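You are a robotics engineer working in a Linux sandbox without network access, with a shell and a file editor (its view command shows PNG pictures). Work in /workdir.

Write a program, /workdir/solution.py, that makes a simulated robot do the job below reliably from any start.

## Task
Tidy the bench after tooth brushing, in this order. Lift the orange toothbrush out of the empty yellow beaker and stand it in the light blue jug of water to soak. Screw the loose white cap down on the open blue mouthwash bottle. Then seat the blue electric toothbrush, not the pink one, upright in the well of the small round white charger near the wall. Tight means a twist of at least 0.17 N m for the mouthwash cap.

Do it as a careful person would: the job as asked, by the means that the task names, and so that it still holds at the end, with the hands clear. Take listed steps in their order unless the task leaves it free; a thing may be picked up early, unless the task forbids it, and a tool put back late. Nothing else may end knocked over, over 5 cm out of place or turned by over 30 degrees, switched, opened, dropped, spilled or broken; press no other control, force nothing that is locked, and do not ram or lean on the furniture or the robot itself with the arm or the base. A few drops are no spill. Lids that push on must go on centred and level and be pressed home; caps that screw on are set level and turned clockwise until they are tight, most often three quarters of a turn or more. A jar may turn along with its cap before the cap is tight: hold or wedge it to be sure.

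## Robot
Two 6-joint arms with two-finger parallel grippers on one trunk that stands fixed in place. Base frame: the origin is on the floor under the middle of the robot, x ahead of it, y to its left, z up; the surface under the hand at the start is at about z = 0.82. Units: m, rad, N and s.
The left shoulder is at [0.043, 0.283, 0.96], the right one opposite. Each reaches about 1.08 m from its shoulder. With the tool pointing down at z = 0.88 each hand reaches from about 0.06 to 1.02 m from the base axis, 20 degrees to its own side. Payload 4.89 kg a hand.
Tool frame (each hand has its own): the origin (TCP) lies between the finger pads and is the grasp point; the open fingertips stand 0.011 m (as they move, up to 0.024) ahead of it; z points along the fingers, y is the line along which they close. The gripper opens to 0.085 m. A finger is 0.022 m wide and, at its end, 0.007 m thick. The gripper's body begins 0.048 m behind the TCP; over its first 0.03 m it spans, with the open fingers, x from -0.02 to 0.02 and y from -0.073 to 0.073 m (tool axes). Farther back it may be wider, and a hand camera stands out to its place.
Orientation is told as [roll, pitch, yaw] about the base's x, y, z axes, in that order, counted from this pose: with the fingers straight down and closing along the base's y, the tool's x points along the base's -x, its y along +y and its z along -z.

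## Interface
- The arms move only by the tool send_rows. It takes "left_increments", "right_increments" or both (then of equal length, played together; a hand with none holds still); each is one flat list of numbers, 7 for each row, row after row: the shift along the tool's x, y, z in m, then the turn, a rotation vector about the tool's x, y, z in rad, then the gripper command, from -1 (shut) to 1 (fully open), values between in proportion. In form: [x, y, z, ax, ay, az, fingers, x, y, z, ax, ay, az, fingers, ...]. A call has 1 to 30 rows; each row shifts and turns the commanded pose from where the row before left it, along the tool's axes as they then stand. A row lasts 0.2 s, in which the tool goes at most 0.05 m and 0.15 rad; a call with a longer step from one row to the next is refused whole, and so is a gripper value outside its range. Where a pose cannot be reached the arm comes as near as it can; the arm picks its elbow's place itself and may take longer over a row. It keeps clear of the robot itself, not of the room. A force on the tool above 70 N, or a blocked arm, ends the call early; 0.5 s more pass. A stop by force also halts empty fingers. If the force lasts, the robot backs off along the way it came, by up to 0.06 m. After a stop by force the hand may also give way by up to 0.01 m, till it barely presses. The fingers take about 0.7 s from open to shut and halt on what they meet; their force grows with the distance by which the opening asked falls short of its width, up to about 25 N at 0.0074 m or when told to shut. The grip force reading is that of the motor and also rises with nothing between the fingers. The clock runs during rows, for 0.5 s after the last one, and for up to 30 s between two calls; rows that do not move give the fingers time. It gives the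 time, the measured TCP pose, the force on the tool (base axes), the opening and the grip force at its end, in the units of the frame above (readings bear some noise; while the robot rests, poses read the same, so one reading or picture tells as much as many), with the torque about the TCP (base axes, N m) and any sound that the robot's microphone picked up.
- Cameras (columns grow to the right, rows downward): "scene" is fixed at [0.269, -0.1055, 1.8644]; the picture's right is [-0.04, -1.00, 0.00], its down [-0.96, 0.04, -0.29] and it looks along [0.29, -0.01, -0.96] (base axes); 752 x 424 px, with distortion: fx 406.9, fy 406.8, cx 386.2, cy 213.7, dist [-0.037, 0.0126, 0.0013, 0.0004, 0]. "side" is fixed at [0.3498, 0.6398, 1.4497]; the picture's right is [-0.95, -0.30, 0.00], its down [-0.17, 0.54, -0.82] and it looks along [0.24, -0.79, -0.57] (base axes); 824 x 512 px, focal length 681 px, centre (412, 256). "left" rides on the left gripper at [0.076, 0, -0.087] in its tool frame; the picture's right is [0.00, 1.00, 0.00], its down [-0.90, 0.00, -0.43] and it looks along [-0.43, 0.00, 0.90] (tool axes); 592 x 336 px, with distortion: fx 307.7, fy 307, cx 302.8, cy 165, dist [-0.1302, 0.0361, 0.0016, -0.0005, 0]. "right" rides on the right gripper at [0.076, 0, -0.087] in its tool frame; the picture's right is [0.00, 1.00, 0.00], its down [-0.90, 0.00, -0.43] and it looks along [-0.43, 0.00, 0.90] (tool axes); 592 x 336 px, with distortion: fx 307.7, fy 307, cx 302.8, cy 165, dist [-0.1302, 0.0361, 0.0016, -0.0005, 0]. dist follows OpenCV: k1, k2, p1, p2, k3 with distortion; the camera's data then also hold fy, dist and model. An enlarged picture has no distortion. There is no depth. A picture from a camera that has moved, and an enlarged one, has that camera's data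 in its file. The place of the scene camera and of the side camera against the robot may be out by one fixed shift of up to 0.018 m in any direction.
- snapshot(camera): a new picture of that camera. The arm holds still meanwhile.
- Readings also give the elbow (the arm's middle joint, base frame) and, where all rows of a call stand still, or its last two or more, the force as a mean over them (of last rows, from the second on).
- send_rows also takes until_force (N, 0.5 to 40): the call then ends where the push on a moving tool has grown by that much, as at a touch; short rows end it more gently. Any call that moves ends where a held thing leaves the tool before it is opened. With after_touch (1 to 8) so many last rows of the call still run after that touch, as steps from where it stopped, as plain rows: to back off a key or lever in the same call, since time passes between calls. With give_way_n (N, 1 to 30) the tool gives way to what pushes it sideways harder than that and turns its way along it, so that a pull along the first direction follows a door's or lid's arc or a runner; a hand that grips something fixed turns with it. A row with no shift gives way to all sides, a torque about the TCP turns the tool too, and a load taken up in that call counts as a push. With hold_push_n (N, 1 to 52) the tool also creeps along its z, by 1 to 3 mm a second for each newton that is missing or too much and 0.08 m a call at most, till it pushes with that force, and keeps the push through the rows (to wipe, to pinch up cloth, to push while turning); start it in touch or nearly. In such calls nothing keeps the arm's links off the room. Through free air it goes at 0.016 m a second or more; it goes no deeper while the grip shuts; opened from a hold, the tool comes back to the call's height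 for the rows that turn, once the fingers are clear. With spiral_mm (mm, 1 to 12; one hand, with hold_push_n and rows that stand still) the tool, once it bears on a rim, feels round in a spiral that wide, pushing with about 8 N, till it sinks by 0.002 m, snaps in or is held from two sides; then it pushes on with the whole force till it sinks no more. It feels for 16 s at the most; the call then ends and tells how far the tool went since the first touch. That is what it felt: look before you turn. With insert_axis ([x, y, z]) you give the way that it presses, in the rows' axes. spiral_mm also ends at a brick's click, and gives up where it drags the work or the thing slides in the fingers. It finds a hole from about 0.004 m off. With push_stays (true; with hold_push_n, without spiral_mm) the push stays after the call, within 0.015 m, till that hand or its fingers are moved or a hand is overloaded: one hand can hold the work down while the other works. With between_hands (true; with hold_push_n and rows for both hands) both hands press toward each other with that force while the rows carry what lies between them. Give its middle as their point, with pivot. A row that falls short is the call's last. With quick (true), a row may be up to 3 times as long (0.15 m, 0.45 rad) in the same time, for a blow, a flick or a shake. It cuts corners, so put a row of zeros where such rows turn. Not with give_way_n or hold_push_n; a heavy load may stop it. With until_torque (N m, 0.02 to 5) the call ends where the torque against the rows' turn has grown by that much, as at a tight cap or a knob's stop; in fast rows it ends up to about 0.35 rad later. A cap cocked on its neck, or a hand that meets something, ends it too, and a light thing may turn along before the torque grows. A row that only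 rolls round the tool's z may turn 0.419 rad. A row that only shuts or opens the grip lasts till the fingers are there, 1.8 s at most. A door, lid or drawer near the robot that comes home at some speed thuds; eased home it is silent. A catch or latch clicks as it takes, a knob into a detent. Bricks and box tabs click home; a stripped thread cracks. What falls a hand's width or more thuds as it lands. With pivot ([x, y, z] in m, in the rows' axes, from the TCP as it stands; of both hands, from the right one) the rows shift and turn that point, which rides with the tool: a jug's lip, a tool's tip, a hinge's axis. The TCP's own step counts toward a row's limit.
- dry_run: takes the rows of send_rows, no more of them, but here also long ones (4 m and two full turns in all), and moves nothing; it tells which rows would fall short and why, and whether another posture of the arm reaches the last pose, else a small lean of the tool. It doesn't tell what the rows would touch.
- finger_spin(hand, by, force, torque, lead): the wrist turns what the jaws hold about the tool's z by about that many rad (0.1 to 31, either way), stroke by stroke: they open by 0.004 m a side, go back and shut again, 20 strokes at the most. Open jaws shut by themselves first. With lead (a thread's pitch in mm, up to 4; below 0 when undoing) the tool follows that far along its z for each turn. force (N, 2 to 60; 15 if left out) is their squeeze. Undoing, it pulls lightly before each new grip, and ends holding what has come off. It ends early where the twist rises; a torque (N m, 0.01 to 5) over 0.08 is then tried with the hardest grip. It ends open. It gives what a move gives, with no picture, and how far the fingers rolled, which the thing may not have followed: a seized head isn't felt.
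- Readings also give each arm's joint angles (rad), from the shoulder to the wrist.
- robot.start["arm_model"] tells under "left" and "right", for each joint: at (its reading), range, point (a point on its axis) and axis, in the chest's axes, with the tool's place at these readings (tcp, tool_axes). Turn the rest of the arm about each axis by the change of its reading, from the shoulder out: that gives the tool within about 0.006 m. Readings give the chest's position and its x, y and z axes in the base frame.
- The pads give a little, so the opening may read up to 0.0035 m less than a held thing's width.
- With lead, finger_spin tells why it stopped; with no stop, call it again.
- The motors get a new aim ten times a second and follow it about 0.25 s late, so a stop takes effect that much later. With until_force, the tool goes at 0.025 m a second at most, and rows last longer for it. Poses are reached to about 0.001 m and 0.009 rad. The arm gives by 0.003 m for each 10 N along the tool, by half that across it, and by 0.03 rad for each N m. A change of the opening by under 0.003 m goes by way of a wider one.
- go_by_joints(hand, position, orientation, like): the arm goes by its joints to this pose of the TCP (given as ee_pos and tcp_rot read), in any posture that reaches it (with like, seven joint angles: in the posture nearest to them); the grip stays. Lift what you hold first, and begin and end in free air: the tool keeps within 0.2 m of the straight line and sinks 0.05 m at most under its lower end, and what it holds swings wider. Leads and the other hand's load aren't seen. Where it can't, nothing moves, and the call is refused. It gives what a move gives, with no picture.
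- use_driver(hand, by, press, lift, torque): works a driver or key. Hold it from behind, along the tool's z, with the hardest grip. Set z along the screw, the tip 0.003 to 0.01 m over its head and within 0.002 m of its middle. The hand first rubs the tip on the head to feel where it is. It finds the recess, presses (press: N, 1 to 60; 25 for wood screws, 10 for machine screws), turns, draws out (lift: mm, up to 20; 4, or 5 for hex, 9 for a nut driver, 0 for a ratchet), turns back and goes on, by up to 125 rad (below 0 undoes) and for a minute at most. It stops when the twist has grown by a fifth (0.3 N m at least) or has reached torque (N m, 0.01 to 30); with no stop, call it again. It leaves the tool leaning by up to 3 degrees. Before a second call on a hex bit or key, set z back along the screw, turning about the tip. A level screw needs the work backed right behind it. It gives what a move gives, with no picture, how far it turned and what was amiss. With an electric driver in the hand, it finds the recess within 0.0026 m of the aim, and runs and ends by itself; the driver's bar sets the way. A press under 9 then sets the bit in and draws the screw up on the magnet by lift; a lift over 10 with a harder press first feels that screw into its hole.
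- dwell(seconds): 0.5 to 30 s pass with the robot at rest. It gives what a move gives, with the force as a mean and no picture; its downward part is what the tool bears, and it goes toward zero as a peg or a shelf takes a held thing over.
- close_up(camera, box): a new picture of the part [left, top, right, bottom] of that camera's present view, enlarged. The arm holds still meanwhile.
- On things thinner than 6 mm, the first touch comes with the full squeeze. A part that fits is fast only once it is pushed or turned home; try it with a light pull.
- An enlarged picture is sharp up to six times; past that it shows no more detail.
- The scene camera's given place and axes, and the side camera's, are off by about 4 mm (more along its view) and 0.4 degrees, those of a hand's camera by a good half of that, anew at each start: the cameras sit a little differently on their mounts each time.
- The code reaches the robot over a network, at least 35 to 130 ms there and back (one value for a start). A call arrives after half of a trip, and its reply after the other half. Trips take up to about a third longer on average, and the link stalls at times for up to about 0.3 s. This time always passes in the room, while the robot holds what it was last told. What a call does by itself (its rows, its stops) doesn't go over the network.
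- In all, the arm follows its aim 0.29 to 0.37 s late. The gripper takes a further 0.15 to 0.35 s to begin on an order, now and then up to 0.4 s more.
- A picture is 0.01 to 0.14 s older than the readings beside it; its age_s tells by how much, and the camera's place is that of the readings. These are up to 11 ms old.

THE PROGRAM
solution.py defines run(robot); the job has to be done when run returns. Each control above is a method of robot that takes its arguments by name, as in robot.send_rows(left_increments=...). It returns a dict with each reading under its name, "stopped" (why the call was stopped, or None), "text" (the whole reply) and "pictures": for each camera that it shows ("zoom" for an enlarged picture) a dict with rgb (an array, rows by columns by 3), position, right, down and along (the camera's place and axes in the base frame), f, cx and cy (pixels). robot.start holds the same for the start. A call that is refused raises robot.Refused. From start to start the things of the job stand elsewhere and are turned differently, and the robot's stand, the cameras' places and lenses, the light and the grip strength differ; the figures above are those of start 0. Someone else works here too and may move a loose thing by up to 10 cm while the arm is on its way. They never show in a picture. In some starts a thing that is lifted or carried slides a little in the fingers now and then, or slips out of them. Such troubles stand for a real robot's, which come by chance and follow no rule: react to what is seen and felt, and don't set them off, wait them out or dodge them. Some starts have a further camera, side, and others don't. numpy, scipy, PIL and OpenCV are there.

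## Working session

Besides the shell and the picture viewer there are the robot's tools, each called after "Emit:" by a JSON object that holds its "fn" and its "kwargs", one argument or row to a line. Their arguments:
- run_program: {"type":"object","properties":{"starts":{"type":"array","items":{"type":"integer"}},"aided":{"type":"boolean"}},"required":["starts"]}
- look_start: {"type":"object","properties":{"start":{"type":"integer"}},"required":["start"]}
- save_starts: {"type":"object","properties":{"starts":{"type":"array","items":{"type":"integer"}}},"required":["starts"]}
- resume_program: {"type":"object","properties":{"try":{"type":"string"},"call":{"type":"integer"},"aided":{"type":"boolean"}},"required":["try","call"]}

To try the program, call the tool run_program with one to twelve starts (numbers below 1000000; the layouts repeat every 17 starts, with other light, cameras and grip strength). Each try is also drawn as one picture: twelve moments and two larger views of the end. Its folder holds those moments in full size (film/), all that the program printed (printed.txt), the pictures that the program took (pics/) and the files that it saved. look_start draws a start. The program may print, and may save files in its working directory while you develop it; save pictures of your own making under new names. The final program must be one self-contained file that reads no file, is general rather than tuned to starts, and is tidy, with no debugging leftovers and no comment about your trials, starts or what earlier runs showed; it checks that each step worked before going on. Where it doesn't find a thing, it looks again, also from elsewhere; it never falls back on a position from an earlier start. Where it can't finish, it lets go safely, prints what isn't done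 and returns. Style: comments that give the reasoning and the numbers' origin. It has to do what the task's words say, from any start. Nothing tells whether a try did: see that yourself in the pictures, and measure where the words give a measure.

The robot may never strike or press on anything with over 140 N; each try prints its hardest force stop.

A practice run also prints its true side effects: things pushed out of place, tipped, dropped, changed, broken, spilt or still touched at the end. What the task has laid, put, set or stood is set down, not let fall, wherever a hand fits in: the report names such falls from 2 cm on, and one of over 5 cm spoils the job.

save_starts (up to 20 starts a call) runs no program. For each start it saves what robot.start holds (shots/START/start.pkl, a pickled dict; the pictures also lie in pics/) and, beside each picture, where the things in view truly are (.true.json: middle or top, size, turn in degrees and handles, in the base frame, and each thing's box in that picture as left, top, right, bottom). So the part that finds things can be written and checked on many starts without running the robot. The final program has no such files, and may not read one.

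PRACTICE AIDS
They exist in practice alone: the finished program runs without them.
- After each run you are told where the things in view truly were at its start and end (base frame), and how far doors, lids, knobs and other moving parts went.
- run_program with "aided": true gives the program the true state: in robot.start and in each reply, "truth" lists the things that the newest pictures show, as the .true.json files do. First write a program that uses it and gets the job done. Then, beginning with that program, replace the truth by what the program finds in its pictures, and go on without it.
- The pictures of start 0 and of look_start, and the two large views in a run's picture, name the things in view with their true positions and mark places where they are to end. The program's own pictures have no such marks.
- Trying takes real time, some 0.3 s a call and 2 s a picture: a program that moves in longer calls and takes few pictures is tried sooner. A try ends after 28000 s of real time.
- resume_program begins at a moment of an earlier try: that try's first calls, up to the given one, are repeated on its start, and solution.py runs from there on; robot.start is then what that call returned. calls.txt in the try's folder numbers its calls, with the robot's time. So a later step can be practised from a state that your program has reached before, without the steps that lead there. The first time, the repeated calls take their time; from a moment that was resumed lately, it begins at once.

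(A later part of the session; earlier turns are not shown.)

Emit:
{"fn": "run_program", "kwargs": {
  "starts": [18,22,30],
  "aided": true
}}

```text
start 18: the program crashed; ended at 130 s after 123 calls; force stops 0; side effects: cab bottle5/cap is still touched; picture: runs/018_start18/film.png
truly, at the start (base frame, m): toothbrush middle [0.45, -0.122, 0.918], turned -90.0 degrees; mouthwash bottle middle [0.337, 0.166, 0.874], turned -31.0 degrees; electric toothbrush middle [0.72, 0.15, 0.941], turned -90.0 degrees; toothbrush charger well top [0.841, 0.112, 0.834], turned -84.0 degrees; mouthwash cap middle [0.605, 0.17, 0.982], turned -90.0 degrees; nail polish cap middle [0.6, -0.1, 0.858], turned -90.0 degrees; hand soap pump middle [0.604, 0.05, 0.975], slid to -0.0 (shut 0.0, open 0.012); wax pot middle [0.64, -0.272, 0.864], turned -110.0 degrees; mouthwash bottle middle [0.605, 0.17, 0.904], turned -90.0 degrees; nail polish bottle middle [0.6, -0.1, 0.837], turned -90.0 degrees; beaker middle [0.45, -0.12, 0.865], turned -90.0 degrees; gel nail tip middle [0.69, -0.083, 0.849], turned -90.0 degrees; gel nail tip middle [0.69, -0.064, 0.849], turned -90.0 degrees; toothbrush key middle [0.703, 0.15, 0.92], slid to -0.0 (shut 0.0, open 0.003); wax warmer dial middle [0.768, -0.245, 0.857], turned to 0.0 degrees (shut 0.0, open 180.0); gel nail tip middle [0.69, -0.045, 0.849], turned -90.0 degrees
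truly, at the end (base frame, m): toothbrush middle [0.45, -0.122, 0.918], turned -90.0 degrees; mouthwash bottle middle [0.337, 0.166, 0.874], turned -31.0 degrees; electric toothbrush middle [0.72, 0.15, 0.941], turned -90.0 degrees; toothbrush charger well top [0.841, 0.112, 0.834], turned -84.0 degrees; mouthwash cap middle [0.42, 0.031, 0.859], turned -90.0 degrees; beaker middle [0.45, -0.12, 0.865], turned -90.0 degrees; hand soap bottle middle [0.615, 0.05, 0.886], turned -90.0 degrees; hand soap pump middle [0.604, 0.05, 0.975], slid to -0.0 (shut 0.0, open 0.012); nail polish cap middle [0.6, -0.1, 0.858], turned -90.0 degrees; nail polish bottle middle [0.6, -0.1, 0.837], turned -90.0 degrees; mouthwash bottle middle [0.605, 0.17, 0.904], turned -90.0 degrees; middle bench drawer middle [0.51, -0.051, 0.669], slid to 0.0 (shut 0.0, open 0.4); mouthwash cap middle [0.605, 0.17, 0.982], turned -90.0 degrees; gel nail tip middle [0.69, -0.007, 0.849], turned -90.0 degrees; gel nail tip middle [0.69, -0.026, 0.849], turned -90.0 degrees; gel nail tip middle [0.69, -0.045, 0.849], turned -90.0 degrees
truly, parts that move: hand soap pump slides from 0 (shut) to 12 (open) mm: -0 at the start, -0 to -0 on the way, -0 at the end; toothbrush key slides from 0 (shut) to 3 (open) mm: -0 at the start, -0 to -0 on the way, -0 at the end; wax warmer dial turns from 0 (shut) to 180 (open) degrees: 0 at the start, 0 to 0 on the way, 0 at the end; nail lamp key slides from 0 (shut) to 3 (open) mm: -0 at the start, -0 to -0 on the way, -0 at the end; sun cream flip lid turns from 0 (shut) to 150 (open) degrees: -0 at the start, -0 to -0 on the way, -0 at the end; hand cream flip lid turns from 0 (shut) to 150 (open) degrees: -0 at the start, -0 to -0 on the way, -0 at the end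; hand cream flip lid turns from 0 (shut) to 150 (open) degrees: -0 at the start, -0 to -0 on the way, -0 at the end; hand cream flip lid turns from 0 (shut) to 150 (open) degrees: -0 at the start, -0 to -0 on the way, -0 at the end

Traceback (most recent call last):
  File "solution.py", line 1803, in run
    run_(robot)
    ~~~~^^^^^^^
  File "solution.py", line 1843, in run_
    job.tip_cap(arm, top_grips(place), place, (FLAT,)); yaw = arm.pose[3]
    ~~~~~~~~~~~^^^^^^^^^^^^^^^^^^^^^^^^^^^^^^^^^^^^^^^
  File "solution.py", line 1659, in tip_cap
    yaw = HEADINGS[arm.travel_to_best(raised(top_grips(place), 0.03), scores)]
                   ~~~~~~~~~~~~~~~~~~^^^^^^^^^^^^^^^^^^^^^^^^^^^^^^^^^^^^^^^^
  File "solution.py", line 545, in travel_to_best
    raise Trouble(f'there is no clear way for the {self.name} arm')
<run_path>.Trouble: there is no clear way for the left arm

start 22: the program crashed; ended at 139 s after 124 calls; force stops 0; side effects: cab bottle5/cap is still touched; picture: runs/018_start22/film.png
truly, at the start (base frame, m): toothbrush middle [0.5, -0.072, 0.918], turned -90.0 degrees; mouthwash bottle middle [0.648, 0.367, 0.874], turned 0.0 degrees; electric toothbrush middle [0.77, 0.2, 0.941], turned -90.0 degrees; toothbrush charger well top [0.905, 0.176, 0.834], turned 143.0 degrees; mouthwash cap middle [0.655, 0.22, 0.982], turned -90.0 degrees; beaker middle [0.5, -0.07, 0.865], turned -90.0 degrees; folded glasses middle [0.65, 0.57, 0.841], turned -85.0 degrees; nail polish cap middle [0.65, -0.05, 0.858], turned -90.0 degrees; mouthwash bottle middle [0.655, 0.22, 0.904], turned -90.0 degrees; comb middle [0.765, 0.46, 0.822], turned -82.0 degrees; UV start key middle [0.842, 0.455, 0.865], slid to -0.0 (shut 0.0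, open 0.003); wax pot middle [0.69, -0.222, 0.864], turned -110.0 degrees; hand soap pump middle [0.654, 0.1, 0.975], slid to -0.0 (shut 0.0, open 0.012); water jug middle [0.496, -0.413, 0.895], turned 170.0 degrees; nail polish bottle middle [0.65, -0.05, 0.837], turned -90.0 degrees; jade bangle middle [0.755, 0.59, 0.825], turned -90.0 degrees
truly, at the end (base frame, m): toothbrush middle [0.5, -0.072, 0.918], turned -90.0 degrees; mouthwash bottle middle [0.648, 0.367, 0.874], turned 0.0 degrees; electric toothbrush middle [0.77, 0.2, 0.941], turned -90.0 degrees; toothbrush charger well top [0.905, 0.176, 0.834], turned 143.0 degrees; mouthwash cap middle [0.469, 0.081, 0.86], turned -87.0 degrees; beaker middle [0.5, -0.07, 0.865], turned -90.0 degrees; hand soap bottle middle [0.665, 0.1, 0.886], turned -90.0 degrees; hand soap pump middle [0.654, 0.1, 0.975], slid to -0.0 (shut 0.0, open 0.012); nail polish cap middle [0.65, -0.05, 0.858], turned -90.0 degrees; nail polish bottle middle [0.65, -0.05, 0.837], turned -90.0 degrees; mouthwash bottle middle [0.655, 0.22, 0.904], turned -90.0 degrees; middle bench drawer middle [0.56, -0.001, 0.669], slid to 0.0 (shut 0.0, open 0.4); mouthwash cap middle [0.655, 0.22, 0.982], turned -90.0 degrees; gel nail tip middle [0.74, 0.043, 0.849], turned -90.0 degrees; gel nail tip middle [0.74, 0.024, 0.849], turned -90.0 degrees; gel nail tip middle [0.74, 0.005, 0.849], turned -90.0 degrees
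truly, parts that move: UV start key slides from 0 (shut) to 3 (open) mm: -0 at the start, -0 to -0 on the way, -0 at the end; hand soap pump slides from 0 (shut) to 12 (open) mm: -0 at the start, -0 to -0 on the way, -0 at the end; wax warmer dial turns from 0 (shut) to 180 (open) degrees: 0 at the start, 0 to 0 on the way, 0 at the end; toothbrush key slides from 0 (shut) to 3 (open) mm: -0 at the start, -0 to -0 on the way, -0 at the end; sun cream flip lid turns from 0 (shut) to 150 (open) degrees: -0 at the start, -0 to -0 on the way, -0 at the end; hand cream flip lid turns from 0 (shut) to 150 (open) degrees: -0 at the start, -0 to -0 on the way, -0 at the end; nail lamp key slides from 0 (shut) to 3 (open) mm: -0 at the start, -0 to -0 on the way, -0 at the end; makeup mirror head turns from 0 (shut) to 35 (open) degrees: -0 at the start, -0 to -0 on the way, -0 at the end

Traceback (most recent call last):
  File "solution.py", line 1803, in run
    run_(robot)
    ~~~~^^^^^^^
  File "solution.py", line 1843, in run_
    job.tip_cap(arm, top_grips(place), place, (FLAT,)); yaw = arm.pose[3]
    ~~~~~~~~~~~^^^^^^^^^^^^^^^^^^^^^^^^^^^^^^^^^^^^^^^
  File "solution.py", line 1659, in tip_cap
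    yaw = HEADINGS[arm.travel_to_best(raised(top_grips(place), 0.03), scores)]
                   ~~~~~~~~~~~~~~~~~~^^^^^^^^^^^^^^^^^^^^^^^^^^^^^^^^^^^^^^^^
  File "solution.py", line 545, in travel_to_best
    raise Trouble(f'there is no clear way for the {self.name} arm')
<run_path>.Trouble: there is no clear way for the left arm

start 30: the program crashed; ended at 134 s after 125 calls; force stops 0; side effects: cab bottle5/cap is still touched; picture: runs/018_start30/film.png
truly, at the start (base frame, m): toothbrush middle [0.45, -0.072, 0.918], turned -90.0 degrees; mouthwash bottle middle [0.528, 0.195, 0.874], turned 159.0 degrees; electric toothbrush middle [0.72, 0.2, 0.941], turned -90.0 degrees; toothbrush charger well top [0.819, 0.171, 0.834], turned -163.0 degrees; mouthwash cap middle [0.605, 0.22, 0.982], turned -90.0 degrees; nail polish cap middle [0.6, -0.05, 0.858], turned -90.0 degrees; beaker middle [0.45, -0.07, 0.865], turned -90.0 degrees; hand soap pump middle [0.604, 0.1, 0.975], slid to -0.0 (shut 0.0, open 0.012); nail polish bottle middle [0.6, -0.05, 0.837], turned -90.0 degrees; wax pot middle [0.64, -0.222, 0.864], turned -110.0 degrees; mouthwash bottle middle [0.605, 0.22, 0.904], turned -90.0 degrees; gel nail tip middle [0.69, -0.033, 0.849], turned -90.0 degrees; toothbrush key middle [0.703, 0.2, 0.92], slid to -0.0 (shut 0.0, open 0.003); gel nail tip middle [0.69, -0.014, 0.849], turned -90.0 degrees; gel nail tip middle [0.69, 0.005, 0.849], turned -90.0 degrees; UV start key middle [0.792, 0.455, 0.865], slid to -0.0 (shut 0.0, open 0.003)
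truly, at the end (base frame, m): toothbrush middle [0.45, -0.072, 0.918], turned -90.0 degrees; mouthwash bottle middle [0.528, 0.195, 0.874], turned 159.0 degrees; electric toothbrush middle [0.72, 0.2, 0.941], turned -90.0 degrees; toothbrush charger well top [0.819, 0.171, 0.834], turned -163.0 degrees; mouthwash cap middle [0.419, 0.08, 0.861], turned -90.0 degrees; beaker middle [0.45, -0.07, 0.865], turned -90.0 degrees; hand soap bottle middle [0.615, 0.1, 0.886], turned -90.0 degrees; hand soap pump middle [0.604, 0.1, 0.975], slid to -0.0 (shut 0.0, open 0.012); nail polish cap middle [0.6, -0.05, 0.858], turned -90.0 degrees; nail polish bottle middle [0.6, -0.05, 0.837], turned -90.0 degrees; mouthwash bottle middle [0.605, 0.22, 0.904], turned -90.0 degrees; mouthwash cap middle [0.605, 0.22, 0.982], turned -90.0 degrees; gel nail tip middle [0.69, 0.043, 0.849], turned -90.0 degrees; gel nail tip middle [0.69, 0.024, 0.849], turned -90.0 degrees; gel nail tip middle [0.69, 0.005, 0.849], turned -90.0 degrees; nail tip stand middle [0.69, 0.005, 0.833], turned -90.0 degrees
truly, parts that move: hand soap pump slides from 0 (shut) to 12 (open) mm: -0 at the start, -0 to -0 on the way, -0 at the end; toothbrush key slides from 0 (shut) to 3 (open) mm: -0 at the start, -0 to -0 on the way, -0 at the end; UV start key slides from 0 (shut) to 3 (open) mm: -0 at the start, -0 to -0 on the way, -0 at the end; sprung arm of the tongs turns from 0 (shut) to 12 (open) degrees: 12 at the start, 12 to 12 on the way, 12 at the end; sun cream flip lid turns from 0 (shut) to 150 (open) degrees: -0 at the start, -0 to -0 on the way, -0 at the end; baby oil flip cap turns from 0 (shut) to 150 (open) degrees: -0 at the start, -0 to -0 on the way, -0 at the end; hand cream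 flip lid turns from 0 (shut) to 150 (open) degrees: -0 at the start, -0 to -0 on the way, -0 at the end; nail lamp key slides from 0 (shut) to 3 (open) mm: -0 at the start, -0 to -0 on the way, -0 at the end

Traceback (most recent call last):
  File "solution.py", line 1803, in run
    run_(robot)
    ~~~~^^^^^^^
  File "solution.py", line 1843, in run_
    job.tip_cap(arm, top_grips(place), place, (FLAT,)); yaw = arm.pose[3]
    ~~~~~~~~~~~^^^^^^^^^^^^^^^^^^^^^^^^^^^^^^^^^^^^^^^
  File "solution.py", line 1659, in tip_cap
    yaw = HEADINGS[arm.travel_to_best(raised(top_grips(place), 0.03), scores)]
                   ~~~~~~~~~~~~~~~~~~^^^^^^^^^^^^^^^^^^^^^^^^^^^^^^^^^^^^^^^^
  File "solution.py", line 545, in travel_to_best
    raise Trouble(f'there is no clear way for the {self.name} arm')
<run_path>.Trouble: there is no clear way for the left arm
```

```bash
cd /workdir && ls dev tools && wc -l dev/p*.py && cat tools/build.py
```

```text
dev:
core.py
dbg.py
kin.py
p1_motion.py
p1b_things.py
p2_vision.py
p3_sight.py
p4_job.py
x1.py
x2.py
x3.py
x4.py
x5.py
x6.py

tools:
build.py
hm.py
kin.py
lg.py
mont.py
off.py
off2.py
pr.sh
rect.py
scan.py
summ.py
  579 dev/p1_motion.py
   53 dev/p1b_things.py
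  406 dev/p2_vision.py
  268 dev/p3_sight.py
  503 dev/p4_job.py
 1809 total
"""build.py [final]: concatenate the parts into solution.py"""
import sys,re
s=''.join(open(f'/workdir/dev/{n}.py').read() for n in('p1_motion','dbg','p1b_things','p2_vision','p3_sight','p4_job'))
if 'final' in sys.argv: s=re.sub(r'^ *#DBG\n.*?^ *#END\n','',s,flags=re.S|re.M)
open('/workdir/solution.py','w').write(s);compile(s,'solution.py','exec');print(s.count('\n'),'lines')
```

```bash
cd /workdir && cat dev/p4_job.py
```

```text
# ---------------------------------------------------------------------------
# The job
# ---------------------------------------------------------------------------
HOVER = 0.07            # a brush waits this far over a rim, so that its foot and the rim can be seen
JUG_DEPTH, WELL_DEPTH = 0.146, 0.026
BOTTLE_RADIUS = 0.022
SHUT_CAP = CAP._replace(name='bottle', height=BENCH + 0.112, outline=MOUTH.outline)
CAP_WIDTHS = 0.025, 0.033
FLAT, SIDE = BENCH + 0.009, BENCH + CAP.radius           # the cap's middle as it stands or lies
TIP = deg(45)           # the hand tips the cap by pitching from this far one way to this far the other
OVER_CAP = 0.011        # the TCP over the cap's top: the pads then cover 13 of its 18 mm
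# Side holds on the bottle as (height, pitch): camera underneath, or on top. Both
# keep the hand just off the bench and its pads below the bottle's shoulder.
HOLDS = ((BENCH + 0.053, deg(58)), (BENCH + 0.05, deg(-70)))
STROKE = 5              # steps of HEADINGS, 75 degrees: more would swing the hand into the other
PROOF = 0.2             # N m; the job asks for 0.17, and the wrists read to about 0.03
TIGHT = 0.23            # the twist at which a stroke ends, since it eases a little at rest


def side_holds(spot):
    """Each side hold from each heading. The bottle's axis lies 0.01 m ahead of the TCP, where the pads are."""
    return np.array([make_pose([*spot[:2], height] - 0.01 * np.sign(pitch) * heading(yaw), yaw, pitch)
                     for height, pitch in HOLDS for yaw in HEADINGS])


def top_grips(spot, top=CAP.height, yaws=HEADINGS):
    """The grip from above, at each yaw, on a cap whose top is at that height."""
    return np.array([make_pose([*spot[:2], top + OVER_CAP], yaw, 0) for yaw in yaws])


def swing(spot, height, yaw, first, last):
    """The hand pitches about the cap's middle. That lies just beyond the fingertips, so that they clear the bench."""
    return np.array([backed(make_pose([*spot[:2], height], yaw, pitch), fingertip(0) + 0.001)
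                     for pitch in np.linspace(first, last, 10)])


def bottle_balls(spot):
    return beads([*spot[:2], BENCH + 0.01], [*spot[:2], MOUTH.height - 0.015], BOTTLE_RADIUS)


def placings(held, foot, lean, yaws):
    """Poses that bring a brush's foot to `foot`, leaning so far away from the hand; `held` is in the tool frame."""
    poses = np.array([make_pose(foot, yaw, np.arctan2(held.axis[0], held.axis[2]) - lean) for yaw in yaws])
    return shifted(poses, -tool_axes(poses) @ held.foot)


class Job:
    def __init__(self, robot):
        self.link, self.room = Link(robot), Room()
        self.arms = left, right = Arm('left', self.link, self.room), Arm('right', self.link, self.room)
        left.other, right.other = right, left
        self.sight = Sight(self.link, self.room, self.arms)
        self.openings = {}      # for each hand that holds something, the opening that it came with
        self.put_back = {}      # and how it would put the thing back
        self.capped = False
        self.well = None        # where the well was when the electric toothbrush went in

    def survey(self):
        self.sight.survey([JUG, *([SHUT_CAP] if self.capped else [MOUTH, CAP]), WELL, ORANGE, ELECTRIC])

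    # ----- gripping -----
    def take(self, arm, name, widths, load, put_back):
        """Shut the fingers, and check by their opening that they hold the thing."""
        self.openings[arm], self.put_back[arm] = arm.asked, functools.partial(put_back, arm, arm.pose)
        width = arm.set_fingers(0)
        if not widths[0] < width < widths[1]:
            self.release(arm)
            raise Trouble(f'the fingers shut to {width:.3f} m, so they missed the {name}')
        arm.bear(load)
        self.room.posts.pop(name, None)
        #DBG
        WATCH[arm] = [name, None]
        #END

    def release(self, arm):
        """Open, and draw back along the fingers."""
        #DBG
        WATCH.pop(arm, None)
        #END
        arm.set_fingers(self.openings.pop(arm))
        arm.load = None
        arm.move(backed(arm.pose, 0.06), step=0.015)

    @staticmethod
    def set_down(arm, pose):
        """Lower what the hand holds till it bears: where it was taken or, with no way there, right here."""
        if arm.miss(pose) > 0.002:
            arm.try_travel(raised(pose, 0.06), narrow=0)
            arm.feel_down(arm.pose[2] - BENCH, 2)

    def recover(self):
        """Put back what the hands still hold, the last taken first, and lift them clear."""
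        for arm in [*reversed(self.openings)]:
            if arm.width < 0.003:                       # it has slipped out
                arm.load = None
                del self.openings[arm]
            else:
                with reporting('Could not put it back'):
                    self.put_back[arm]()
                with reporting('Could not draw back'):
                    self.release(arm)
        for arm in self.arms:
            with reporting('Could not rise'):
                arm.rise()

    # ----- the two brushes -----
    def stances(self, arm, rod, disc, held, floor):
        """Poses that stand the brush on `floor`, and the gap at each; `held` is in the tool frame.

        The hand goes down there slowly and by touch, so it needs no allowance for the map's error.
        """
        poses = placings(held, floor, deg(rod.lean), deg(np.arange(-180, 180, 3)))
        hovering = raised(poses, disc.height + HOVER - floor[2])
        gaps = np.minimum(arm.entry_gaps(poses, rod.opening, (disc.name, rod.name, 'arm', 'load')),
                          arm.gaps(hovering, rod.opening, (rod.name, 'arm', 'load')))
        return poses, gaps + NARROW

    def plan_grip(self, arm, rod, disc, line, floor):
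        """The clearest grip on the brush from which it can also be stood on `floor`."""
        dip, best = np.arcsin(-line.axis[2]), (0, None)
        # The brush best crosses the pads' middle, 0.008 m ahead of the TCP; nearer the tips needs less room.
        for (rank, angle), (ahead, merit) in itertools.product(enumerate(deg(rod.angles)), ((0.008, 1), (0.013, 0.55))):
            # The fingers close square to the brush, with the camera on the side of its foot.
            pitch = angle + dip - np.pi / 2
            yaws = deg(np.arange(-180, 180, 7.5)) if dip > deg(85) else [wrap(bearing(line.axis) + np.pi)]
            poses = np.array([backed(make_pose(line.at(rod.grip), yaw, pitch), ahead) for yaw in yaws])
            # On the bench, the pads' lowest corner must stay 2 mm above it.
            corner = poses[0, 2] - fingertip(0) * np.cos(pitch) - 0.011 * abs(np.sin(pitch))
            poses[:, 2] += max(0, BENCH + 0.002 - corner)
            gaps = arm.entry_gaps(poses, rod.opening, (rod.name,))
            grip = poses[np.argmax(gaps)]
            standing = self.stances(arm, rod, disc, line.seen_from(grip), floor)[1]
            gap = min(gaps.max(), standing.max(), ENOUGH)
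            #DBG
            print('    grip', ahead, np.degrees(grip[3:]).round(), gaps.max().round(3), 'stand', standing.max().round(3))
            #END
            if gap > NARROW and gap * merit * 0.8 ** rank > best[0]:
                best = gap * merit * 0.8 ** rank, grip
        if best[1] is None:
            raise Trouble(f'there is no room to take the {rod.name} to the {disc.name}')
        return best[1]

    def pick_brush(self, arm, rod, line, disc, floor):
        """Grip the brush and lift it clear; returns where it is in the tool frame."""
        grip = self.plan_grip(arm, rod, disc, line, floor)
        arm.asked = rod.opening
        arm.travel(backed(grip, 0.06))
        if not self.sight.rod_stays(arm, rod, line):
            raise Trouble(f'the {rod.name} has been moved')
        arm.move(grip, step=0.015)
        arm.settle(grip)
        self.take(arm, rod.name, (rod.radius, 2 * rod.radius + 0.004), line.balls(rod), self.set_down)
        held = line.seen_from(arm.pose)
        arm.move(raised(grip, 0.06), step=0.012)
        return held

    def stand_brush(self, arm, rod, line, disc, depth):
        """Take a brush and stand it `depth` below the rim of the jug or the charger; returns where it is left."""
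        floor = self.sight.known(disc) - depth * UP
        held = self.pick_brush(arm, rod, line, disc, floor)
        waiting, measured = arm.pose, False
        for _ in range(8):
            poses, gaps = self.stances(arm, rod, disc, held, floor)
            # The other hand sees the brush best if the fingers close along the line toward that arm.
            facing = np.abs(tool_axes(poses)[:, :, 1] @ unit(arm.other.linkage.points[0] - floor))
            scores = gaps.clip(max=0.025) * (1 + 0.5 * facing - 0.1 * np.abs(wrap(poses[:, 3] - arm.pose[3])))
            scores[gaps <= 0] = -np.inf
            above, best = raised(poses, depth + HOVER), np.argmax(scores)
            # After a large correction the brush is measured once more before it goes down.
            if not (measured and gaps[best] > 0 and arm.miss(above[best]) < disc.radius / 2):
                arm.travel_to_best(above, scores)
            elif self.lower_brush(arm, poses[best], depth):
                left_at = held.placed(arm.pose)
                self.room.posts[rod.name] = [(*floor[:2], disc.radius + 0.02 * bool(rod.lean), floor[2] + rod.length)]
                self.release(arm)
                return left_at
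            # If things hide the rim from every side, the touch has to tell whether it is still there.
            measured = not self.sight.other_sees_moved(arm, disc)
            if measured:
                held = self.sight.rod_at_hand(arm, rod, held.placed(arm.pose)).seen_from(arm.pose)
                arm.bear(held.placed(arm.pose).balls(rod))
                as_found = placings(held, line.foot, np.arccos(-line.axis[2]), waiting[3:4])[0]
                self.put_back[arm] = functools.partial(self.set_down, arm, as_found)
            else:
                arm.other.park()
                arm.travel(waiting)
                floor = self.sight.disc(arm.other, disc) - depth * UP
            arm.other.park()
        raise Trouble(f'the {rod.name} would not go into the {disc.name}')

    def lower_brush(self, arm, stance, depth):
        """Lower the brush till it stands; if it lands on anything but the floor, lift it again."""
        arm.settle(raised(stance, depth + HOVER - 0.02))
        stopped = arm.follow([raised(stance, min(depth + 0.01, 0.03))], step=0.005, until_force=3)
        stopped = stopped or arm.feel_down(arm.pose[2] - stance[2] + 0.018, 2.5)
        #DBG
        print('  short by', arm.pose[2] - stance[2], arm.read('ft_force'), arm.width)
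        #END
        # The well's floor lies 0.026 m under its rim and 0.014 m over the bench; the limits are half way to each.
        if stopped and -0.007 < arm.pose[2] - stance[2] < 0.013:
            return True
        arm.move(raised(arm.pose, stance[2] + depth + HOVER - arm.pose[2]), step=0.012)
        return False

    def soak_brush(self):
        arm = self.sight.nearest_arm(JUG)
        arm.other.park()
        self.sight.disc(arm, JUG)
        if not self.sight.rim_shows(arm, JUG, ORANGE):
            self.stand_brush(arm, ORANGE, self.sight.rod(arm, ORANGE), JUG, JUG_DEPTH)
            if not self.sight.rim_shows(arm, JUG, ORANGE):
                raise Trouble('the orange toothbrush does not show in the jug')

    def dock_brush(self):
        def off_well(line):
            return np.inf if self.well is None else np.linalg.norm(np.cross(self.well - line.foot, line.axis))

        def seated(line):
            #DBG
            print('  seated', round(off_well(line) * 1000, 1), np.degrees(np.arccos(min(1, -line.axis[2]))).round(1), truth(ELECTRIC.name))
            #END
            # The well leaves the handle 3 mm of play, and the charger is loose: it can
            # shift a little, and it leans by several degrees if it stands on its cord.
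            return off_well(line) < 0.008 and -line.axis[2] > np.cos(deg(10))
        arm = self.sight.nearest_arm(ELECTRIC)
        arm.other.park()
        line = self.sight.rod(arm, ELECTRIC)
        if seated(line):
            return
        # A brush that sticks in the well hides it.
        self.sight.note(WELL, self.well) if off_well(line) < WELL.radius else self.sight.disc(arm, WELL)
        line = self.stand_brush(arm, ELECTRIC, line, WELL, WELL_DEPTH)
        self.well = self.sight.known(WELL)
        if not seated(self.sight.rod_at_hand(arm, ELECTRIC, line)):
            raise Trouble('the electric toothbrush does not stand upright in the well')

    # ----- the cap -----
    def stroke_gaps(self, turner, spot, skip=(), **options):
        """For each heading, the least gap in a stroke on the cap that begins there."""
        poses = top_grips(spot, SHUT_CAP.height)
        gaps = np.minimum(*(turner.gaps(raised(poses, by), 0.04, ('bottle', 'cap', *skip), **options) for by in (0, 0.06)))
        # A stroke must not cross the wrist's stop, where the last joint's angle jumps.
        roll = turner.linkage.solve(poses)[0][:, 5]
        return np.where(np.abs(roll - np.roll(roll, STROKE)) < np.pi,
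                        np.min([np.roll(gaps, k) for k in range(STROKE + 1)], 0), -1)

    def plan_hold(self, mouth, cap):
        """Which hand holds the bottle, and where it brings it so that the other can pick and turn the cap.

        The plan with the widest least gap wins, a carry of 0.1 m costing as much as 5 mm
        of gap; most often none is needed. Returns the holder, its pose before and after
        the carry, and the yaw at which the strokes begin.
        """
        grips, best = side_holds(mouth), (NARROW - 0.015, None)
        entries = {arm: arm.entry_gaps(grips, 0.07, ('bottle', 'arm')).clip(max=ENOUGH) for arm in self.arms}
        swings = np.abs(wrap(grips[:, None, 3] - grips[:, 3])) + 9 * (grips[:, None, 4] != grips[:, 4])
        shifts = np.array(list(itertools.product(np.arange(-10, 11) * 0.025, np.arange(-10, 11) * 0.025, [0])))
        for shift in sorted(shifts, key=np.linalg.norm):
            spot, toll = mouth + shift, 0.05 * np.linalg.norm(shift)
            # The bench is known to reach as far forward as the bottle and the cap stand.
            if ENOUGH - toll <= best[0] or spot[0] < min(mouth[0], cap[0]) - 0.001:
                continue
            path = self.room.gap(np.array([bottle_balls(p) for p in np.linspace(mouth, spot, 20)]), ('bottle', 'bench'))
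            if path.min() < min(0.012, path[0] - 0.001):
                continue
            ends = side_holds(spot)
            for holder in self.arms:
                alone = min(entries[holder].max(), self.stroke_gaps(holder.other, spot, ('arm',)).max())
                if alone < max(NARROW, best[0] + toll):
                    continue
                bounds = np.minimum.outer(entries[holder], holder.gaps(ends, 2 * BOTTLE_RADIUS, ('bottle', 'arm')))
                bounds = np.where(swings < deg(80), bounds.clip(max=alone), -1)
                # The holder's wrist is least in the way on the side away from the other arm.
                facing = tool_axes(ends)[:, :, 2] @ unit(holder.other.linkage.points[0] - spot)
                tolls = toll + 0.003 * swings + 0.004 * (0.3 - facing).clip(0)
                for i, j in zip(*np.unravel_index(np.argsort(tolls - bounds, None)[:12], bounds.shape)):
                    if bounds[i, j] < max(NARROW, best[0] + tolls[i, j] + 0.0005):
                        break
                    way = holder.linkage.unwound(np.array([grips[i], ends[j]]))
                    others = holder.body_at(tuple(ends[j]), 2 * BOTTLE_RADIUS)
                    strokes = self.stroke_gaps(holder.other, spot, other=others)
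                    picks = holder.other.entry_gaps(top_grips(cap), 0.045, ('bottle', 'cap'),
                                                    other=np.vstack([others, bottle_balls(spot) + [0, 0, 0, 0.006]]))
                    gap = min(bounds[i, j], strokes.max(), picks.max(),
                              holder.gaps(dense(way, 0.02, 0.15), 2 * BOTTLE_RADIUS, ('bottle', 'arm')).min())
                    if gap > NARROW and gap - tolls[i, j] > best[0]:
                        best = gap - tolls[i, j], (holder, way, HEADINGS[np.argmax(strokes)])
                        #DBG
                        print('    plan', holder.name, shift[:2], np.degrees(way[:, 3:]).ravel().round(), 'bound %.3f strokes %.3f picks %.3f gap %.3f' % (bounds[i, j], strokes.max(), picks.max(), gap))
                        #END
        if best[1] is None:
            raise Trouble('there is no room to hold the bottle and turn its cap')
        return best[1]

    def carry_bottle(self, holder, goal):
        """Along the bench, 4 mm above it: an open bottle must have nowhere to fall."""
        if holder.miss(goal) > 0.01:
            holder.other.park()
            holder.move(raised(holder.pose, 0.004), raised(goal, 0.004), step=0.01, swing=0.07)
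            holder.feel_down(0.008, 2)
            # Let go for a moment, so that it stands flat on the bench whatever it did in the fingers.
            holder.set_fingers(0.055)
            holder.settle(goal)
            holder.set_fingers(0)

    @staticmethod
    def over_cap(arm, grips, tolls=0):
        """Go to 0.06 m above the clearest of the grips, and return that one."""
        arm.asked = 0.045
        gaps = arm.entry_gaps(grips, arm.asked, ('cap',))
        return grips[arm.travel_to_best(raised(grips, 0.06), np.where(gaps > 0.002, gaps.clip(max=0.03) - tolls, -np.inf))]

    def lift_cap(self, arm, grip):
        arm.move(grip, step=0.015)
        arm.settle(grip)
        self.take(arm, 'cap', CAP_WIDTHS, np.array([[*grip[:2], CAP.height - 0.006, CAP.radius]]), self.set_down)
        arm.move(raised(grip, 0.03), step=0.012)

    def tip_cap(self, arm, grips, place, middles):
        """Take a fallen cap to an open place and tip it by a quarter turn for each height of its middle."""
        self.lift_cap(arm, self.over_cap(arm, grips))
        gaps = np.array([arm.gaps(swing(place, FLAT, yaw, -TIP, TIP), 0.045, ('load',)).min() for yaw in HEADINGS])
        scores = np.where(gaps > NARROW, gaps - 0.001 * np.abs(wrap(HEADINGS - arm.pose[3])), -np.inf)
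        yaw = HEADINGS[arm.travel_to_best(raised(top_grips(place), 0.03), scores)]
        arm.settle(raised(top_grips(place, yaws=[yaw])[0], 0.01))
        arm.feel_down(0.015, 2)
        self.put_back[arm] = functools.partial(arm.feel_down, 0.02, 2)
        for middle in middles:
            # On its side it can only roll toward a finger, and the next grip centres it again.
            arm.set_fingers(0.04)
            back = swing(place, middle, yaw, arm.pose[4], -TIP)
            arm.move(*back)
            arm.settle(back[-1])
            if not CAP_WIDTHS[0] < arm.set_fingers(0) < CAP_WIDTHS[1]:
                raise Trouble('the fingers missed the cap')
            over = swing(place, BENCH + 0.023, yaw, -TIP, TIP)
            arm.move(*over)
            arm.settle(over[-1])
            arm.feel_down(0.018, 2)
            #DBG
            print('  tipped', arm.width, truth('cap'), arm.to_tool(truth('cap')[0]) if truth('cap') else 0, arm.to_base([0, 0, .025]), np.degrees(yaw))
            #END
        self.release(arm)
        self.sight.note(CAP, place)

    def pick_cap(self, turner, first):
        tolls = 0.002 * np.abs(wrap(HEADINGS - first))
        for _ in range(4):
            grip = self.over_cap(turner, top_grips(self.sight.disc(turner, CAP)), tolls)
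            if self.sight.disc_moved(turner, CAP, []) is False:
                return self.lift_cap(turner, grip)
            # Glare on the bench can drown the white cap's edge; it does so from one heading only.
            tolls = tolls + 0.02 * (np.abs(wrap(HEADINGS - grip[3])) < deg(40))
        raise Trouble('the cap is not where it was seen')

    #DBG
    def probe(self, arm, tag):
        self.sight.picture(arm, arm.to_base([0, 0, OVER_CAP]), 0.03); t = truth('cap')
        print('  cap', tag, t, t and arm.to_tool(t[0]), arm.width, truth('bottle'))
    #END

    def set_cap(self, turner, start):
        """Set the cap over the neck; `start` is the hand's pose on a cap that is screwed down."""
        on_rim = raised(start, MOUTH.height + CAP.height - BENCH - SHUT_CAP.height)
        turner.travel(raised(on_rim, 0.03))
        turner.move(raised(on_rim, 0.012))
        turner.settle(raised(on_rim, 0.012))
        #DBG
        self.probe(turner, 'over')
        #END
        turner.feel_down(0.03, 2.5)
        # The cap has under 1 mm of play on the neck, so it often lands on the rim, 11 mm above the thread.
        touch = turner.pose[2]
        if touch > on_rim[2] - 0.007:
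            turner.send([np.zeros(6)] * 3, hold_push_n=8, spiral_mm=4)
        #DBG
        self.probe(turner, 'set'); print('  touch', touch - on_rim[2], 'sank', touch - turner.pose[2], turner.pose - start)
        #END
        if turner.pose[2] > max(touch, on_rim[2]) - 0.007 or turner.width < CAP_WIDTHS[0]:
            turner.move(raised(turner.pose, 0.03), step=0.012)
            raise Trouble('the cap would not go over the neck')

    def tighten(self, turner, start):
        """Turn the cap clockwise, stroke by stroke, till it bears the twist that makes it tight."""
        put_back, self.put_back[turner] = self.put_back[turner], lambda: None    # now it is best left on the neck
        start = make_pose([*turner.pose[:2], start[2]], *start[3:])
        for _ in range(12):                             # 2.5 turns; the thread has about one
            stopped = turner.send([[0, 0, 0, 0, 0, deg(7.5)]] * 2 * STROKE, hold_push_n=5, until_torque=TIGHT)['stopped']
            if stopped:
                self.link.call('dwell', seconds=0.5)
            #DBG
            print('  stroke', np.degrees(wrap(start[3] - turner.pose[3])).round(), turner.pose[:3] - start[:3], turner.read('ft_force'), turner.read('torque')[2], turner.other.read('torque')[2])
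            #END
            # What one wrist gives, the other takes.
            if stopped and abs(turner.read('torque')[2] - turner.other.read('torque')[2]) / 2 > PROOF:
                break
            # The hand creeps down as it pushes; each stroke begins no lower than on a shut cap.
            regrip = raised(start, max(turner.pose[2] - start[2], 0))
            turner.set_fingers(0.04)
            turner.move(regrip)
            turner.settle(regrip)
            if not CAP_WIDTHS[0] < turner.set_fingers(0) < CAP_WIDTHS[1]:
                raise Trouble('the cap is no longer on the neck')
        else:
            stopped = None
        # A cap that has only jammed on the neck comes off at a light pull; one in its thread does not.
        z = turner.pose[2]
        fast = turner.follow([raised(turner.pose, 0.008)], step=0.001, until_force=5)
        #DBG
        print('  pull', turner.pose[2] - z, turner.read('ft_force'), turner.read('torque')[2], truth('cap'))
        #END
        if not fast:
            self.put_back[turner] = put_back
            turner.move(raised(turner.pose, 0.03), step=0.012)
            raise Trouble('the cap did not take the thread')
        if not stopped:
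            raise Trouble('the cap does not get tight')

    def cap_bottle(self):
        if self.capped:
            return
        looker = self.sight.nearest_arm(MOUTH)
        looker.other.park()
        mouth = self.sight.disc(looker, MOUTH)
        #DBG
        t0 = time.process_time()
        #END
        holder, (home, work), first = self.plan_hold(mouth, self.sight.known(CAP))
        turner = holder.other
        #DBG
        print('  hold', holder.name, home[:3], np.degrees(home[3:]), work[:3], np.degrees(work[3:]), 'first', np.degrees(first), 'time', round(time.process_time() - t0, 1))
        #END
        turner.park()
        holder.asked = 0.07
        holder.travel(backed(home, 0.06))
        if self.sight.other_sees_moved(holder, MOUTH) is not False:
            raise Trouble('the bottle has been moved')
        turner.park()
        holder.move(home, step=0.012)
        self.take(holder, 'bottle', (0.039, 0.047), bottle_balls(mouth), self.carry_bottle)
        neck = holder.to_tool(mouth)
        self.carry_bottle(holder, work)
        self.sight.note(MOUTH, holder.to_base(neck))
        start = make_pose([*self.sight.disc(turner, MOUTH)[:2], SHUT_CAP.height + OVER_CAP], first, 0)
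        self.pick_cap(turner, first)
        self.set_cap(turner, start)
        self.tighten(turner, start)
        self.capped = True
        self.release(turner)
        self.carry_bottle(holder, home)
        self.sight.note(MOUTH, holder.to_base(neck))
        self.release(holder)


@contextlib.contextmanager
def reporting(what):
    """Print a trouble instead of passing it on."""
    try:
        yield
    except Trouble as trouble:
        print(f'{what}: {trouble}.')


def run(robot):
    #DBG
    import sys; stdout, sys.stdout = sys.stdout, open('dbg.txt', 'w', buffering=1)
    try:
        run_(robot)
    finally:
        dump(); sys.stdout = stdout
        print(''.join(l[:110].rstrip() + '\n' for l in open('dbg.txt') if l[0] != ' ' or l.startswith('  SLID')))


def run_(robot):
    #END
    job, surveyed, undone = Job(robot), False, []
    for step, aim in ((job.soak_brush, 'standing the orange toothbrush in the jug'),
                      (job.cap_bottle, 'screwing the cap down on the mouthwash bottle'),
                      (job.dock_brush, 'seating the electric toothbrush in its charger')):
        for _ in range(4):
            with reporting(f'Trouble in {aim}'):
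                if not surveyed:
                    job.survey()
                surveyed = False
                step()
                surveyed = True
                #DBG
                print('DONE', step.__name__, job.link.readings['t'], round(time.process_time()))
                #END
                break
            # Something may have been moved or dropped, so the next attempt begins with a new survey.
            #DBG
            for a in job.arms: job.sight.picture(a)
            #END
            job.recover()
        else:
            undone.append(aim)
    for arm in job.arms:
        with reporting('Could not park'):
            arm.park()
    print('Not done: ' + '; '.join(undone) + '.' if undone else 'The bench is tidy.')
```

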